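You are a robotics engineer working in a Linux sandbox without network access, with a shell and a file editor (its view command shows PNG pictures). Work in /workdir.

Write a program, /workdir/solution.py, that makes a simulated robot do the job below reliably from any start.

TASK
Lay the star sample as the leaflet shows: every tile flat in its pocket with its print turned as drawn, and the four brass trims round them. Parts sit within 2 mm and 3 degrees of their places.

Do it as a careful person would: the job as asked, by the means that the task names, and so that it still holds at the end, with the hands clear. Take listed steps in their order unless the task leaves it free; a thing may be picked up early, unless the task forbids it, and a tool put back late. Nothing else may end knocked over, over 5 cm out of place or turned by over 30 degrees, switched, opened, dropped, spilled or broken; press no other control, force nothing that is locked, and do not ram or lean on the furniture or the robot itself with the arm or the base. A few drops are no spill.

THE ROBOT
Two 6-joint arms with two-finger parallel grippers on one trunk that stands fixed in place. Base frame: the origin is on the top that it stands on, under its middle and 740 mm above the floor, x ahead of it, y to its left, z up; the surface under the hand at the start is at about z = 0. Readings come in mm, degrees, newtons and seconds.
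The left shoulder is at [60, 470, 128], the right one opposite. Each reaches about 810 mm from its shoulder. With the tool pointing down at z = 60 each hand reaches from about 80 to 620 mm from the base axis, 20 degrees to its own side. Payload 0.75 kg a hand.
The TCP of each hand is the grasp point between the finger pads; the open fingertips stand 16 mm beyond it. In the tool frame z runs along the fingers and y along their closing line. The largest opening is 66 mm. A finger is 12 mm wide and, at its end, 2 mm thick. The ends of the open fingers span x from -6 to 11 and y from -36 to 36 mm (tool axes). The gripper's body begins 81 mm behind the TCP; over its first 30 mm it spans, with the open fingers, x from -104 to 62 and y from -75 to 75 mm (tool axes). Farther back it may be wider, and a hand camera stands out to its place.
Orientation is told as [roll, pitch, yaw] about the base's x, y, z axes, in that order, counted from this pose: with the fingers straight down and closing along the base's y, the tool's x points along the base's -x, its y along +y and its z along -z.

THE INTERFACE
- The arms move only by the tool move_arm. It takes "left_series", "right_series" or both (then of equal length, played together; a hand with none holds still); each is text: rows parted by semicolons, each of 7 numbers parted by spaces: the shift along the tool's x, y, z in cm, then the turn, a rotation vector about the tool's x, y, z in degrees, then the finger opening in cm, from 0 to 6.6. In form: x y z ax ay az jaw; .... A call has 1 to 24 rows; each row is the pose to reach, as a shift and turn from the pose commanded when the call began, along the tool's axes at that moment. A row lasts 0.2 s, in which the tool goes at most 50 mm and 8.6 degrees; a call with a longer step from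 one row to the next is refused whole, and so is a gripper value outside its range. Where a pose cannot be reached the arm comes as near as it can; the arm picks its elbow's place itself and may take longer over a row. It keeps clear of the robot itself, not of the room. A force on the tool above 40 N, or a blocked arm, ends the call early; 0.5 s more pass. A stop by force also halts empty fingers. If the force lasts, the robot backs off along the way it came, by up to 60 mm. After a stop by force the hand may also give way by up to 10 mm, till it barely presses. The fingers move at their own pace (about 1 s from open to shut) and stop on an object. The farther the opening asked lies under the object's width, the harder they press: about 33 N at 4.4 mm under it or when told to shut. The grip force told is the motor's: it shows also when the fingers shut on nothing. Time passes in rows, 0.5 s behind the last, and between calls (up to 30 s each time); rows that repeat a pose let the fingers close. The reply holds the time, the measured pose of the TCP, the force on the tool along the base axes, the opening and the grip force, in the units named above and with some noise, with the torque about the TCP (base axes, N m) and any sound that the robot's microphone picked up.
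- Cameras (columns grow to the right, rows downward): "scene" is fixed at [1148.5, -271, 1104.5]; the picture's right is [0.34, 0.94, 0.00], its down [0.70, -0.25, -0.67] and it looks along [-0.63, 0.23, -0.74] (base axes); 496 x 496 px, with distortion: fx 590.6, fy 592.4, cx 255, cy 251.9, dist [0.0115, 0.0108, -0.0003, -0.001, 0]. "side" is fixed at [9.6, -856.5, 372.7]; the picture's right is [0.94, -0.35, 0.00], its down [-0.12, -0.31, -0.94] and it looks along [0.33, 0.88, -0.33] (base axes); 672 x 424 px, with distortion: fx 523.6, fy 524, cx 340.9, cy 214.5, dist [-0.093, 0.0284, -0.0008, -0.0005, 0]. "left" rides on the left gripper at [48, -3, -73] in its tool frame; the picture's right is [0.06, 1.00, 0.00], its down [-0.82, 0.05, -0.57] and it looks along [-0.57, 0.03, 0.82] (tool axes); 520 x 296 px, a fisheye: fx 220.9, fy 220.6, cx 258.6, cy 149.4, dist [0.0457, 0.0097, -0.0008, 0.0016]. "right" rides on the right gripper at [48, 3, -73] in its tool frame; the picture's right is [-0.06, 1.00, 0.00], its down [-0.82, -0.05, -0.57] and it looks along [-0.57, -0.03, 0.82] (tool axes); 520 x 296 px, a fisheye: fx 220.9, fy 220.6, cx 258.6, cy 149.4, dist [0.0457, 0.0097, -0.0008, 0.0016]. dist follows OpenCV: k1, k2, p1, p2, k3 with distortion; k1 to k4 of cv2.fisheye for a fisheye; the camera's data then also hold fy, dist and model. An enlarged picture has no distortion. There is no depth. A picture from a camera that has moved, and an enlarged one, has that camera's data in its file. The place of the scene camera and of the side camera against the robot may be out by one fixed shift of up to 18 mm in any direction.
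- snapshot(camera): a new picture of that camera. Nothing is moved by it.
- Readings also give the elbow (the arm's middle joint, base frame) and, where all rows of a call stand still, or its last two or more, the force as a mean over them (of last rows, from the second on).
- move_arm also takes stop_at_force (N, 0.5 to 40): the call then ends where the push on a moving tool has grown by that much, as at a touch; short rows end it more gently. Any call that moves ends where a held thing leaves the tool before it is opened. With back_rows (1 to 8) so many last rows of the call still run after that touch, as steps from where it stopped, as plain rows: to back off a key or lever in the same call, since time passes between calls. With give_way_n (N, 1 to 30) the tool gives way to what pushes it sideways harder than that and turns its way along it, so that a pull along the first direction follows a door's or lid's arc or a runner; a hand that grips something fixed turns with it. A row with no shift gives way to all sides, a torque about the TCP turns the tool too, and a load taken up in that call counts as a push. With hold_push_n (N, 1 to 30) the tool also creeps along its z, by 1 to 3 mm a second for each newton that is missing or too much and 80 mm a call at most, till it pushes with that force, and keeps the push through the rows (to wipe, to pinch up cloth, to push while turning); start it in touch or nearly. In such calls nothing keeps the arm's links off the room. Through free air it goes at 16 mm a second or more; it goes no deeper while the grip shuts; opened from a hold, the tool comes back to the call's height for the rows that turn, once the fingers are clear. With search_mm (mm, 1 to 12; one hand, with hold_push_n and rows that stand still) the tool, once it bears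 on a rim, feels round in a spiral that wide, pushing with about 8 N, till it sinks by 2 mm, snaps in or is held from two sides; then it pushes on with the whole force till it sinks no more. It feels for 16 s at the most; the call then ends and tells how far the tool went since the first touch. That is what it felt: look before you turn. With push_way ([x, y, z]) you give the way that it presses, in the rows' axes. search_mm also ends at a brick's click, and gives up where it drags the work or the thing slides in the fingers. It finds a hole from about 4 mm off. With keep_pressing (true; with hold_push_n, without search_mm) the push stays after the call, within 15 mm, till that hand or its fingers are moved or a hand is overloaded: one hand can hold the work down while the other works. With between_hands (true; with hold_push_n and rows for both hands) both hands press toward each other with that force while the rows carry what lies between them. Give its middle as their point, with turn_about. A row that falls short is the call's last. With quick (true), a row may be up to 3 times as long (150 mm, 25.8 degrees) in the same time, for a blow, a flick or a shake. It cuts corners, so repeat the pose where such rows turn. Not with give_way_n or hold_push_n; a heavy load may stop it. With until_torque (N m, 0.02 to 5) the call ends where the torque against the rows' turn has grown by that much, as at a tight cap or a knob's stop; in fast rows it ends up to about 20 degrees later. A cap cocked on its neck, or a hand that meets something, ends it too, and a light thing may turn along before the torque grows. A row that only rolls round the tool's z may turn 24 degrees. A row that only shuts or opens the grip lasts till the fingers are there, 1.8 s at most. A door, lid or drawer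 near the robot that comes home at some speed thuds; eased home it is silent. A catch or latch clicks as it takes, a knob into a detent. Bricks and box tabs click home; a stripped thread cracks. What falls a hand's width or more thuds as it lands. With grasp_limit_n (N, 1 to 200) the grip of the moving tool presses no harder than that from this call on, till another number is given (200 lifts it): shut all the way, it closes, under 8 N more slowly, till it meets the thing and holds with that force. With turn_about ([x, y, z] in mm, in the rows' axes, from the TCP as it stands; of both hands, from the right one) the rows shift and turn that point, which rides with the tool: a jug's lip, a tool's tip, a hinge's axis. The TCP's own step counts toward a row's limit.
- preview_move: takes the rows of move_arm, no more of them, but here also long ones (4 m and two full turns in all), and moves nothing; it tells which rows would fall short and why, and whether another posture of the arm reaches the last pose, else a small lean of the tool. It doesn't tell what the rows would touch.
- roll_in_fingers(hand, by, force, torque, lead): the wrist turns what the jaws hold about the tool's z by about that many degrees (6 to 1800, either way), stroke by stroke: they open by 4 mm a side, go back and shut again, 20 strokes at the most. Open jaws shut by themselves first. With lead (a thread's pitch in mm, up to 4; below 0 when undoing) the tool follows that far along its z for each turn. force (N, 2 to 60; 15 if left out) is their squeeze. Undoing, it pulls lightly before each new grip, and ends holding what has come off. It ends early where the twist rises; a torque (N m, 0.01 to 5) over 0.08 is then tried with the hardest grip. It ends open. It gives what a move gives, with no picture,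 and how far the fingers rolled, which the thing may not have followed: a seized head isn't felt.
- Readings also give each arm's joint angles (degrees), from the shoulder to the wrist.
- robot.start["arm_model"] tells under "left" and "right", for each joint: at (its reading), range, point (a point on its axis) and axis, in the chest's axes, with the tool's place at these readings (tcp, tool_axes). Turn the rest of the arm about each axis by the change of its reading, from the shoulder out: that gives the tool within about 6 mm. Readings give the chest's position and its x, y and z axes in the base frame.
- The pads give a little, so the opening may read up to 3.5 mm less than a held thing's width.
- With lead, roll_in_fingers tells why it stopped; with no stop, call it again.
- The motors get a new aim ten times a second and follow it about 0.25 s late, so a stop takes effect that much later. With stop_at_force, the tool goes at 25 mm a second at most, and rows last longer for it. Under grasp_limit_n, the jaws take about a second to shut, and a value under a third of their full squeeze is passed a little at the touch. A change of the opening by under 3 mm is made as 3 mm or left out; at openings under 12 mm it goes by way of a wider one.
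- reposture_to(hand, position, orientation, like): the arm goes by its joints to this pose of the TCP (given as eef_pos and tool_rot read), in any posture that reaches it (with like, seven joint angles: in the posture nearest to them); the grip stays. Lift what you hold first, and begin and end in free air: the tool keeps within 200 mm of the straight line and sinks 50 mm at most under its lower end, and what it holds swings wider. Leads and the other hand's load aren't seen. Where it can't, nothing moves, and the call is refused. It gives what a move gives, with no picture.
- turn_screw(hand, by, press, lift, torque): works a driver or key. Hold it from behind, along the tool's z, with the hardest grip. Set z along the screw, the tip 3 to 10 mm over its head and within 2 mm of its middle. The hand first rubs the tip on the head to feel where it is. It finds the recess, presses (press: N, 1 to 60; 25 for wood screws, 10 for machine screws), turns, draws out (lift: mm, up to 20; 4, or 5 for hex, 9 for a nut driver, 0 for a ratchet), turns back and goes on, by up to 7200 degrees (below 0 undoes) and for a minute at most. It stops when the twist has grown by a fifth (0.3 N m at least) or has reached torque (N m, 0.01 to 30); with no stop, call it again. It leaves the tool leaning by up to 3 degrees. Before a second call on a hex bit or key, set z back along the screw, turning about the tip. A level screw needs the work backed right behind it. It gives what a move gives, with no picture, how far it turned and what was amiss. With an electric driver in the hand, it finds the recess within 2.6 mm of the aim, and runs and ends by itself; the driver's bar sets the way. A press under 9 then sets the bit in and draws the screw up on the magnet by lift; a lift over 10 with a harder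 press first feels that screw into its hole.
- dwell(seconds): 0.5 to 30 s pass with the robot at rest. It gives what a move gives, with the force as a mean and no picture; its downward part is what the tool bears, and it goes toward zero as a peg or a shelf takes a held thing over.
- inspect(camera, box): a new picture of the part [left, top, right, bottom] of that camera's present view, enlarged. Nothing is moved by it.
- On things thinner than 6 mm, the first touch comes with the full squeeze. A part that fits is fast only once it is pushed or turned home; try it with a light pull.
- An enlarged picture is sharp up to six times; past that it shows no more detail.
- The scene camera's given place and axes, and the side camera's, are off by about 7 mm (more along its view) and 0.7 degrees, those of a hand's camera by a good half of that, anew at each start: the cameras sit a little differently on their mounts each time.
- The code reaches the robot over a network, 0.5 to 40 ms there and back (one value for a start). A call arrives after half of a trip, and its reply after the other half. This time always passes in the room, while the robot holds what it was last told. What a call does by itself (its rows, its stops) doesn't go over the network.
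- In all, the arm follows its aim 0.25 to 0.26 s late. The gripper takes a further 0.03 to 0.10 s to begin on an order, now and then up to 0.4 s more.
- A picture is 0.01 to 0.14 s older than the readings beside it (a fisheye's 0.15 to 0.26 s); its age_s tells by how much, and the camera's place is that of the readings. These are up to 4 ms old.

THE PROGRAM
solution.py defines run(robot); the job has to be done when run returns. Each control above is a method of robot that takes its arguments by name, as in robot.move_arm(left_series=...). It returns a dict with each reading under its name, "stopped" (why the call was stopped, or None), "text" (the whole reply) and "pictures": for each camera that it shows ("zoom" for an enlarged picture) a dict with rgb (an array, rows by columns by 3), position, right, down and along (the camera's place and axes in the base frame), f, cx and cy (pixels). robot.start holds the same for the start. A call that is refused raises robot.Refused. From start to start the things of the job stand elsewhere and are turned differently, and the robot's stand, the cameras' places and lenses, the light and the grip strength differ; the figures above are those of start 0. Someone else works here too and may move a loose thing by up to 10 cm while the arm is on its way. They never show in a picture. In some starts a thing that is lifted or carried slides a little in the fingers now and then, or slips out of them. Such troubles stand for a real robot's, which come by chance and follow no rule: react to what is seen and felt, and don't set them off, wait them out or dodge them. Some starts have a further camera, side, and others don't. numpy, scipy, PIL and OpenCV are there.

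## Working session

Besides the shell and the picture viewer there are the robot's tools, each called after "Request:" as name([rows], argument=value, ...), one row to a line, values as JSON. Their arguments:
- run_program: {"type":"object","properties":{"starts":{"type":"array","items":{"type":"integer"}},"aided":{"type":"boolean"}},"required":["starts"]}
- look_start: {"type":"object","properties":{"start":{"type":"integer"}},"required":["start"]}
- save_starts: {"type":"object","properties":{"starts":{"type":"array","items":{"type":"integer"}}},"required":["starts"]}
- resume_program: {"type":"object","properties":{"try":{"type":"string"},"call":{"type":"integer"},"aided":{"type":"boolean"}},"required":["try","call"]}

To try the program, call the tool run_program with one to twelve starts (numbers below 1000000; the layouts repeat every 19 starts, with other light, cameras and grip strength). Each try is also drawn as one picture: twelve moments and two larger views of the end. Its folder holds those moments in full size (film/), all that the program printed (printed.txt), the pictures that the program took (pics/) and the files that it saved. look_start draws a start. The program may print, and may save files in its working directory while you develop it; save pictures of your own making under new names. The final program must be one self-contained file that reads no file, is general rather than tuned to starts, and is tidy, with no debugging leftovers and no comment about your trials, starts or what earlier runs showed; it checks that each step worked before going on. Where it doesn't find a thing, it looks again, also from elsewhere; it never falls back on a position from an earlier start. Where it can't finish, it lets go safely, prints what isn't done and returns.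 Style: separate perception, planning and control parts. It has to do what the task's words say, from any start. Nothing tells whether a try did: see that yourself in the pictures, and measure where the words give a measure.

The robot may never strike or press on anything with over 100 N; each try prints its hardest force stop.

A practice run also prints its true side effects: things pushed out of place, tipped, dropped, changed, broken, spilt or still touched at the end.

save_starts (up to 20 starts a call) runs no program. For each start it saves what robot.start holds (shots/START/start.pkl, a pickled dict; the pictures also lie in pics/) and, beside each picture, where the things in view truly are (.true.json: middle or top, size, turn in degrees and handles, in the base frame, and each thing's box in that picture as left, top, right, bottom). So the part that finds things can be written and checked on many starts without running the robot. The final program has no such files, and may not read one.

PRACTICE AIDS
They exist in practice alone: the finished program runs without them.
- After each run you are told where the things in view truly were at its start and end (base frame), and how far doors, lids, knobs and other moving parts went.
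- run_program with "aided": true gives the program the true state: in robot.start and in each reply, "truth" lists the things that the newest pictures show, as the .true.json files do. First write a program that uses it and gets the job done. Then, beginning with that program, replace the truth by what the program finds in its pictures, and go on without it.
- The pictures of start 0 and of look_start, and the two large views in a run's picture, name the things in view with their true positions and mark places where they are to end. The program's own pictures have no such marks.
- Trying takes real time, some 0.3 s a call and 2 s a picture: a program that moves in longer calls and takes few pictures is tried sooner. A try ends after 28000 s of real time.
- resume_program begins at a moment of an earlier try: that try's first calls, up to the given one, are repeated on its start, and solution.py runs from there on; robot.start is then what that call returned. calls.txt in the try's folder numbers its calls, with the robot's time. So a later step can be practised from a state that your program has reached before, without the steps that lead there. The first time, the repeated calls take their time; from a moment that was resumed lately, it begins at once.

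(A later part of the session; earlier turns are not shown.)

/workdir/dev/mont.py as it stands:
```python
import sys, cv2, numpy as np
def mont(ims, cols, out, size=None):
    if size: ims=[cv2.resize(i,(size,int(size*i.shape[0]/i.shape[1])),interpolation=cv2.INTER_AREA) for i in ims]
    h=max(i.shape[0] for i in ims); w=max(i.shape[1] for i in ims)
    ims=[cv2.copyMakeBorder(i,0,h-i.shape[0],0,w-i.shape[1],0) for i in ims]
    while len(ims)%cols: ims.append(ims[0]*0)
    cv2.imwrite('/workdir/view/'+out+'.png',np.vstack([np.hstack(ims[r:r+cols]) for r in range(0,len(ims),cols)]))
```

```bash
cd /workdir; cat dev/lib.py; sed -n 1,200p solution.py
```

```text
import glob,pickle,sys,os,time
def dbg(*a): print(*a)
for _f in sorted(glob.glob('/workdir/src/[a-z]_*.py')): exec(compile(open(_f).read(),_f,'exec'))
from mont import mont
from scipy.optimize import least_squares
np.set_printoptions(precision=2,suppress=True,linewidth=200)
def load(run):
    run=run if os.path.isdir(run) else glob.glob('/workdir/runs/'+run)[0]
    log=pickle.load(open(run+'/log.pkl','rb')); fs=sorted(glob.glob(run+'/pics/*_zoom.png')); out=[];last=log[0][2];k=0
    for name,kw,r,tag in log:
        if 't' in r: last=r
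        if name=='inspect':
            p=dict(r['pictures']['zoom']); p['rgb']=cv2.imread(fs[k])[:,:,::-1]; p['tag']=tag; p['read']=last; p['cam']=kw['camera']; p['file']=fs[k]; p['start']=log[0][2]; k+=1; out.append(p)
    return out
def read_pose(r,side): return frame(r[side+'_eef_pos'],Rotation.from_euler('xyz',r[side+'_tool_rot'],degrees=True).as_matrix()@TOOL_DOWN)
def mkview(p,fix=np.eye(4),white=(1,1,1)):
    T=read_pose(p['read'],p['cam']); C=frame(p['position'],np.array([p['right'],p['down'],p['along']]).T)
    return View(p,fix@inverse(T)@C,T,p['read'][p['cam']+'_grip_width'],white)
def draw(view,found,s=1.5,gamma=0.7):
    im=cv2.resize((255*np.clip(view.rgb[:,:,::-1]/255,0,1)**gamma).astype(np.uint8),None,fx=s,fy=s,interpolation=cv2.INTER_CUBIC)
    for e in found.values():
        err,_,pts=e.errors(); u=view.project(pts)
        for a,b,r in zip(u,e.pixels,err):
            c=(0,255,0) if abs(r)<0.6 else (0,255,255) if abs(r)<1.2 else (0,0,255)
            cv2.circle(im,tuple((((a+.5)*s-.5)*16).astype(int)),16,c,-1,cv2.LINE_AA,4)
    return im
RUNS=sorted(glob.glob('/workdir/runs/009_*'))
import json
def dataset(tags):
    """yields (K, side, tag, view with predicted tool, truth things)"""
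    OUT=pickle.load(open('/workdir/dev/g1.pkl','rb'))
    for run in RUNS:
        K=run.split('start')[1]; tr=json.load(open(f'/workdir/shots/{K}/pics/000_scene.true.json'))['things']; ps=load(run)
        G=pose((*tr[0]['centre'][:2],0),(0,0,wrapped(tr[0]['yaw'],90)))
        for side in ('left','right'):
            os_=[o for o in OUT if o['K']==K and o['side']==side]; ch=Chain(ps[0]['start'],side); fix=os_[0]['fix']
            A=[];b=[]
            for o in os_:
                T,J=ch.forward(o['q']); d=ch.solve(o['T'],o['q'])-o['q']; W=np.diag([1,1,1,3,3,3.]); A.append(W@J); b.append(W@J@d)
            off=np.linalg.lstsq(np.vstack(A),np.concatenate(b),rcond=None)[0]
            p0=[p for p in ps if p['file']==os_[0]['file']][0]; v=mkview(p0,fix); v.tool=os_[0]['T']
            X=carry(G,[((i-1.5)*53,(j-1.5)*53,14) for i in range(4) for j in range(4)]); X=X[v.shows(X,v.cover([]),30)]
            w=np.median(v.sample(v.project(X)[None])[0],0); lum=w.mean(); w=w/w.mean()
            for p in ps:
                if p['cam']==side and p['tag'] in tags:
                    v=mkview(p,fix,w); q=ch.solve(v.tool,np.array(p['read'][side+'_joint angles'])[Chain.JOINTS]); v.tool=ch.place(q+off); v.white=w; v.lum=lum; v.G=G
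                    yield K,side,p['tag'],v,tr
def overlay(v,things,s=1.0):
    im=draw(v,{},s)
    for t in things:
        sh=t.shape; P=carry(t.pose,sh.point); sight=unit(v.camera[:3,3]-P)@t.pose[:3,:3]; use=((sh.first*sight).sum(1)>sh.grazing)!=((sh.second*sight).sum(1)>sh.grazing); use&=v.in_camera(P)[:,2]>10
        c=dict(centre=(0,0,255),point=(0,255,0),corner=(255,0,255),trim=(255,255,0),grid=(0,255,255)).get(t.kind,(255,255,255))
        for a in v.project(P[use]): cv2.circle(im,tuple((((a+.5)*s-.5)*16).astype(int)),10,c,-1,cv2.LINE_AA,4)
    return im
def joint_log(run,side):
    """per move call: (index, rows of commanded joints, joints before, joints after)"""
    log=pickle.load(open(run+'/log.pkl','rb')); ch=Chain(log[0][2],side); C=read_pose(log[0][2],side); out=[]
    def jq(r): return ch.solve(read_pose(r,side),np.array(r[side+'_joint angles'])[Chain.JOINTS])
    q=jq(log[0][2])
    for i,(name,kw,r,tag) in enumerate(log):
        if name=='reposture_to' and kw['hand']==side: C=frame(kw['position'],Rotation.from_euler('xyz',kw['orientation'],degrees=True).as_matrix()@TOOL_DOWN); q=jq(r)
        if name=='move_arm' and side+'_series' in kw:
            rows=np.array([[float(v) for v in x.split()] for x in kw[side+'_series'].split(';')]); P=[C@pose(x[:3]*10,x[3:6]) for x in rows]; C=P[-1]; q1=jq(r)
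            out.append((i,np.array([ch.solve(p,q1) for p in P[-4:]]),q,q1,r)); q=q1
    return out
"""Lay the star sample: sixteen tiles into the setting grid, then the four brass trims round them.

The arms are soft and their readings are degrees off, so every grasp and every setting-down is steered
by the hand's own camera: edge models of the grid, the parts and the fingers are fitted to each picture.
Lengths are in mm, angles in degrees; a pose is a 4 x 4 matrix, a twist a shift and a rotation vector.
"""
import copy
import itertools

import cv2
import numpy as np
from scipy.optimize import least_squares, linear_sum_assignment
from scipy.spatial.transform import Rotation

# ======================================================================================================
# Geometry
# ======================================================================================================

TOOL_DOWN, UP = np.diag([-1.0, 1.0, -1.0]), np.array([0.0, 0.0, 1.0])


def pose(position=(0, 0, 0), turn=(0, 0, 0)):
    """The pose with this position and this rotation vector."""
    result = np.eye(4)
    result[:3, :3] = cv2.Rodrigues(np.radians(np.asarray(turn, float)))[0]
    result[:3, 3] = position
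    return result


def frame(position, axes):
    """The pose with this position whose axes are the given columns."""
    result = np.eye(4)
    result[:3, :3] = Rotation.from_matrix(axes).as_matrix()
    result[:3, 3] = position
    return result


def tool_pose(position, yaw=0.0, lean=0.0):
    """A tool that points down, turned by yaw and leaning about its closing line."""
    return pose(position, (0, 0, yaw)) @ frame((0, 0, 0), TOOL_DOWN) @ pose(turn=(0, lean, 0))


def inverse(a):
    return np.linalg.inv(a)


def carry(a, points):
    return np.asarray(points, float) @ a[:3, :3].T + a[:3, 3]


def twist_between(a, b):
    """The twist, in the outer axes and about a's origin, that takes a to b."""
    turn = Rotation.from_matrix(b[:3, :3] @ a[:3, :3].T).as_rotvec()
    return np.r_[b[:3, 3] - a[:3, 3], np.degrees(turn)]


def twisted(a, twist):
    result = pose(turn=twist[3:]) @ a
    result[:3, 3] = a[:3, 3] + twist[:3]
    return result


def raised(a, height):
    return pose((0, 0, height)) @ a


def backed(tool, distance):
    """The tool drawn back from what it grips, at right angles to its closing line."""
    return pose(heading(tool)[:, 2] * distance) @ tool


def yaw_of(a):
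    return np.degrees(np.arctan2(a[1, 0], a[0, 0]))


def bearing(a):
    """Which way a's y axis points, seen from above."""
    return np.degrees(np.arctan2(a[1, 1], a[0, 1]))


def heading(a):
    """The axes whose y is a's y and whose z points up as far as it can."""
    x = unit(np.cross(a[:3, 1], UP))
    return np.transpose([x, a[:3, 1], np.cross(x, a[:3, 1])])


def aligned(a, direction):
    """The pose a, turned by the least angle that lays one of its axes along the direction."""
    along = direction @ a[:3, :3]
    axis = a[:3, np.abs(along).argmax()] * np.sign(along[np.abs(along).argmax()])
    turn = np.cross(axis, direction)
    return twisted(a, np.r_[0, 0, 0, unit(turn) * np.degrees(np.arcsin(np.linalg.norm(turn)))])


def spread_of(shift, turn, axes=np.eye(3)):
    """The covariance of a pose with these standard deviations along and about the given axes."""
    both = np.kron(np.eye(2), axes)
    return both @ np.diag(np.r_[np.broadcast_to(shift, 3), np.broadcast_to(turn, 3)] ** 2.0) @ both.T


def tilt_of(a):
    """The angle between the vertical and the nearest of a's axes."""
    return np.degrees(np.arccos(min(np.abs(a[2, :3]).max(), 1)))


def wrapped(angle, period=360.0):
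    return (angle + period / 2) % period - period / 2


def unit(vectors):
    vectors = np.asarray(vectors, float)
    return vectors / (np.linalg.norm(vectors, axis=-1, keepdims=True) + 1e-12)


# ======================================================================================================
# What the things look like
# ======================================================================================================

TILE_SIDE, TILE_HEIGHT, TILE_FACE, TILE_CHAMFER = 50.0, 12.0, 24.9, 0.7
TRIM_LENGTH, TRIM_WIDTH, TRIM_HEIGHT, TRIM_RADIUS = 238.0, 12.0, 18.0, 113.5
STAR_TIP, STAR_WAIST, BOARD_TOP = 20.45, 4.67, 12.0
PITCH, FLOOR, RIB_TOP, RIM_TOP, RIM_INNER, RIM_OUTER = 53.0, 14.0, 17.9, 20.0, 120.0, 130.0
FINGERTIP, FULL_OPENING = np.array([2.7, 0.0, 16.0]), 66.0


class Shape:
    """Sample points on a thing's edges, the spots that tell its faces' colours, and its corners.

    An edge shows where exactly one of its two faces is turned to the camera; an edge with a single
    face shows whenever that face does. Its paint says what lies on its inner side. A shiny face that is
    seen at a sine under grazing only mirrors what lies round it, and counts as hidden.
    """

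    def __init__(self, corners=(), grazing=0.0):
        self.corners, self.grazing = np.array(corners, float).reshape(-1, 3), grazing
        self.point, self.along, self.inward, self.first, self.second = (np.zeros((0, 3)) for _ in range(5))
        self.paint, self.edge = np.zeros(0, "U8"), np.zeros(0, int)
        self.spots = {}

    @property
    def square(self):
        """Which points lie on edges that run along an axis."""
        return np.abs(self.along).max(1) > 0.99

    def add_edge(self, start, end, inside, paint, first, second=(0, 0, 0), step=3.0, margin=2.0):
        start, end = np.array(start, float), np.array(end, float)
        length, along = np.linalg.norm(end - start), unit(end - start)
        count = max(2, int((length - 2 * margin) / step) + 1)
        points = start + np.linspace(margin, length - margin, count)[:, None] * along
        inward = inside - start - along * np.dot(inside - start, along)
        self.point = np.vstack([self.point, points])
        for name, value in (("along", along), ("inward", unit(inward)), ("first", first), ("second", second)):
            setattr(self, name, np.vstack([getattr(self, name), np.tile(value, (count, 1))]))
        self.paint = np.append(self.paint, [paint] * count)
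        self.edge = np.append(self.edge, [len(self.edge)] * count)

    def add_top(self, outline, paint, **spacing):
        """The edges round a level, convex patch of one colour."""
        outline = np.array(outline, float)
        for start, end in zip(outline, np.roll(outline, -1, 0)):
            self.add_edge(start, end, outline.mean(0), paint, (0, 0, 1), **spacing)
        self.spots[paint] = np.vstack([outline.mean(0) + k * (outline - outline.mean(0)) for k in (0.15, 0.3, 0.45)])

    def add_bar(self, start, end, paint, **spacing):
        """The long edges of a convex bar, given by the outlines of its two ends."""
        start, end = np.array(start, float), np.array(end, float)
        middle = (start.mean(0) + end.mean(0)) / 2
        normals = unit(np.cross(np.roll(start, -1, 0) - start, end - start))
        normals *= np.sign(((start - middle) * normals).sum(1))[:, None]
        for k in range(len(start)):
            self.add_edge(start[k], end[k], middle, paint, normals[k - 1], normals[k], **spacing)


def tile_shape(kind):
    """A tile about the middle of its underside; the light half has its right angle at (+x, +y).

    The print runs down over a small chamfer, so its outline lies a little under the top.
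    """
    a, b, h, low = TILE_SIDE / 2, TILE_FACE, TILE_HEIGHT, TILE_HEIGHT - TILE_CHAMFER
    shape = Shape(list(itertools.product((-a, a), (-a, a), (0, h))))
    if kind == "corner":
        shape.add_top([(b, b, low), (-b, b, low), (-b, -b, low), (b, -b, low)], "light")
        for x, y in itertools.product((-1, 1), (-1, 1)):
            for tip in ((x * STAR_TIP, 0, h), (0, y * STAR_TIP, h)):
                shape.add_edge((x * STAR_WAIST, y * STAR_WAIST, h), tip, h * UP, "navy", UP, step=2.5, margin=3.5)
        for paint, sizes in (("light", (13, 16, 19)), ("navy", (1, 2))):
            shape.spots[paint] = np.array([(x * r, y * r, h) for x in (-1, 1) for y in (-1, 1) for r in sizes])
    else:
        shape.add_top([(b, b, low), (-b, b, low), (b, -b, low)], "light", margin=4.0)
        shape.add_top([(-b, -b, low), (b, -b, low), (-b, b, low)], "navy", margin=4.0)
        shape.point[np.abs(shape.point[:, :2].sum(1)) < 0.1, 2] = h
    return shape


def trim_shape():
    """A trim about the middle of its underside: it runs along x and has its long side at +y.

    Its chamfers show now as brass and now as a gleam, so its edges are taken to run along their middles.
    """
    def end_outline(inset):
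```

```bash
cd /workdir; cat dev/mont.py; python3 - <<'E'
import cv2,glob,numpy as np
for r in sorted(glob.glob('runs/033_*')):
    im=cv2.imread(r+'/film.png'); print(r,im.shape, [f.split('/')[-1] for f in sorted(glob.glob(r+'/pics/*_zoom.png'),key=lambda f:int(f.split('/')[-1].split('_')[0]))[-6:]])
E
tail -5 runs/033_start79/printed.txt; tail -12 runs/033_start79/calls.txt | cut -c1-200
```

```text
import sys, cv2, numpy as np
def mont(ims, cols, out, size=None):
    if size: ims=[cv2.resize(i,(size,int(size*i.shape[0]/i.shape[1])),interpolation=cv2.INTER_AREA) for i in ims]
    h=max(i.shape[0] for i in ims); w=max(i.shape[1] for i in ims)
    ims=[cv2.copyMakeBorder(i,0,h-i.shape[0],0,w-i.shape[1],0) for i in ims]
    while len(ims)%cols: ims.append(ims[0]*0)
    cv2.imwrite('/workdir/view/'+out+'.png',np.vstack([np.hstack(ims[r:r+cols]) for r in range(0,len(ims),cols)]))
runs/033_start100 (1000, 1280, 3) ['620_zoom.png', '622_zoom.png', '624_zoom.png', '628_zoom.png', '633_zoom.png', '636_zoom.png']
runs/033_start1000 (1000, 1280, 3) ['668_zoom.png', '670_zoom.png', '674_zoom.png', '679_zoom.png', '683_zoom.png', '688_zoom.png']
runs/033_start2027 (1000, 1280, 3) ['698_zoom.png', '700_zoom.png', '702_zoom.png', '710_zoom.png', '712_zoom.png', '715_zoom.png']
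runs/033_start215 (1000, 1280, 3) ['776_zoom.png', '778_zoom.png', '780_zoom.png', '788_zoom.png', '790_zoom.png', '794_zoom.png']
runs/033_start330 (1000, 1280, 3) ['609_zoom.png', '611_zoom.png', '620_zoom.png', '623_zoom.png', '627_zoom.png', '633_zoom.png']
runs/033_start445 (1000, 1280, 3) ['649_zoom.png', '651_zoom.png', '654_zoom.png', '659_zoom.png', '664_zoom.png', '667_zoom.png']
runs/033_start52 (1000, 1280, 3) ['598_zoom.png', '600_zoom.png', '602_zoom.png', '609_zoom.png', '614_zoom.png', '618_zoom.png']
runs/033_start53 (1000, 1280, 3) ['629_zoom.png', '631_zoom.png', '633_zoom.png', '640_zoom.png', '642_zoom.png', '646_zoom.png']
runs/033_start54 (1000, 1280, 3) ['649_zoom.png', '651_zoom.png', '653_zoom.png', '660_zoom.png', '665_zoom.png', '671_zoom.png']
runs/033_start560 (1000, 1280, 3) ['636_zoom.png', '638_zoom.png', '640_zoom.png', '648_zoom.png', '650_zoom.png', '653_zoom.png']
runs/033_start675 (1000, 1280, 3) ['823_zoom.png', '825_zoom.png', '829_zoom.png', '835_zoom.png', '839_zoom.png', '844_zoom.png']
runs/033_start79 (1000, 1280, 3) ['641_zoom.png', '643_zoom.png', '645_zoom.png', '649_zoom.png', '653_zoom.png', '656_zoom.png']
Mishap: stopped in row 11 (left hand): the held thing left the tool; the commanded pose is now the measured one
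The sample is laid.
595 869.0 s move_arm
596 873.5 s move_arm
597 873.5 s inspect
598 879.4 s move_arm
599 881.7 s move_arm
600 887.0 s move_arm
601 887.1 s inspect
602 893.0 s move_arm
603 897.7 s move_arm
604 897.7 s inspect
605 903.3 s move_arm
606 906.2 s move_arm
```

View /workdir/runs/033_start79/film.png

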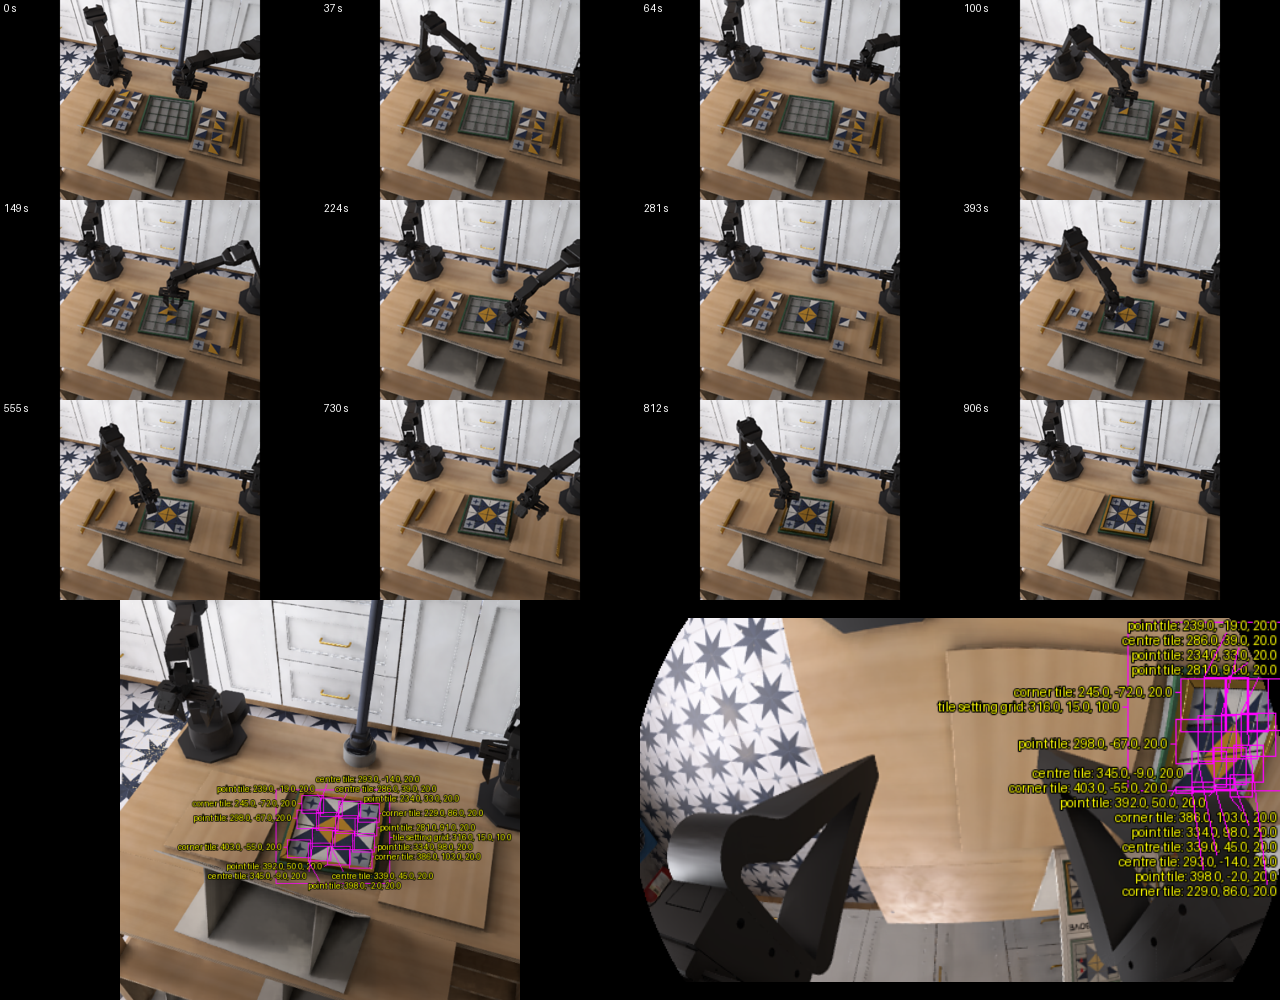

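```bash
cd /workdir/dev; cat > m33.py <<'E'
import cv2,glob,numpy as np,sys
from mont import mont
runs=sorted(glob.glob('../runs/033_*'),key=lambda r:int(r.split('start')[1]))
def zooms(r): return sorted(glob.glob(r+'/pics/*_zoom.png'),key=lambda f:int(f.split('/')[-1].split('_')[0]))
ims=[]
for r in runs[:2]:
    for f in zooms(r)[-6:]:
        im=cv2.imread(f); cv2.putText(im,r.split('start')[1]+' '+f.split('/')[-1][:3],(5,25),0,0.8,(0,255,255),2); ims.append(im)
print(ims[0].shape)
mont(ims,3,'a',520)
E
python3 m33.py
```

```text
(520, 520, 3)
```

View /workdir/view/a.png

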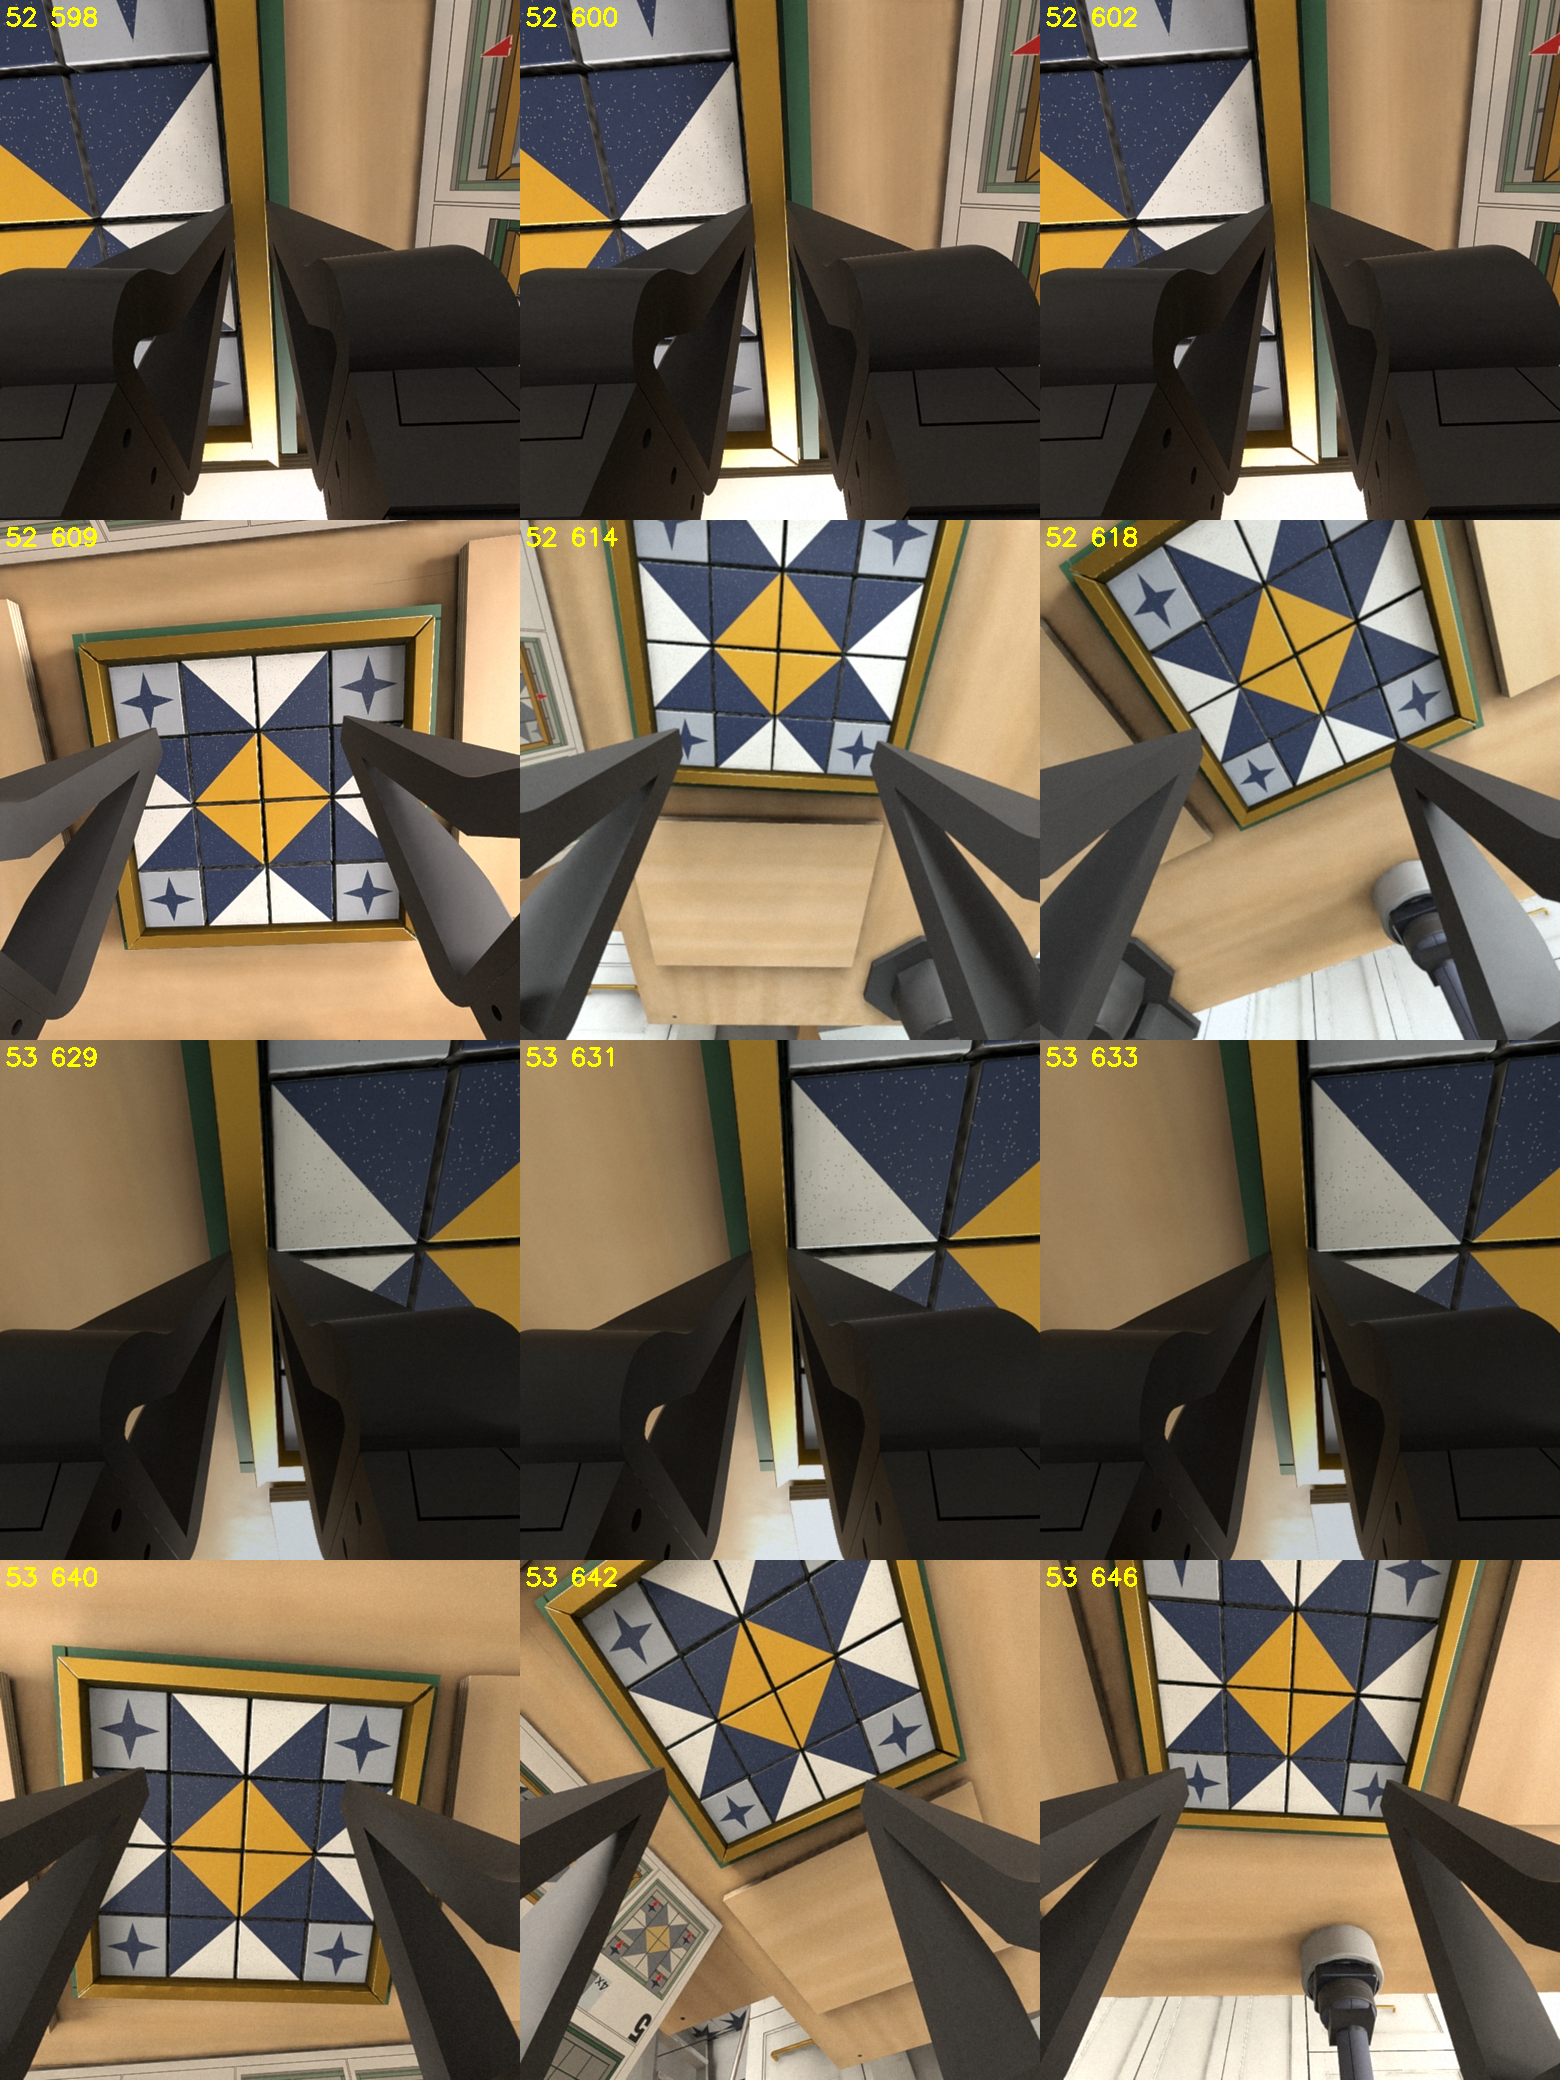

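```bash
cd /workdir/dev; cat > m33.py <<'E'
import cv2,glob,numpy as np,sys
from mont import mont
runs=sorted(glob.glob('../runs/033_*'),key=lambda r:int(r.split('start')[1]))
def zooms(r): return sorted(glob.glob(r+'/pics/*_zoom.png'),key=lambda f:int(f.split('/')[-1].split('_')[0]))
for name,rs in (('a',runs[2:6]),('b',runs[6:9]),('c',runs[9:])):
  ims=[]
  for r in rs:
    for f in zooms(r)[-3:]:
        im=cv2.imread(f); cv2.putText(im,r.split('start')[1]+' '+f.split('/')[-1][:3],(5,25),0,0.8,(0,255,255),2); ims.append(im)
  mont(ims,3,name,520)
E
python3 m33.py
```

```text
(no output)
```

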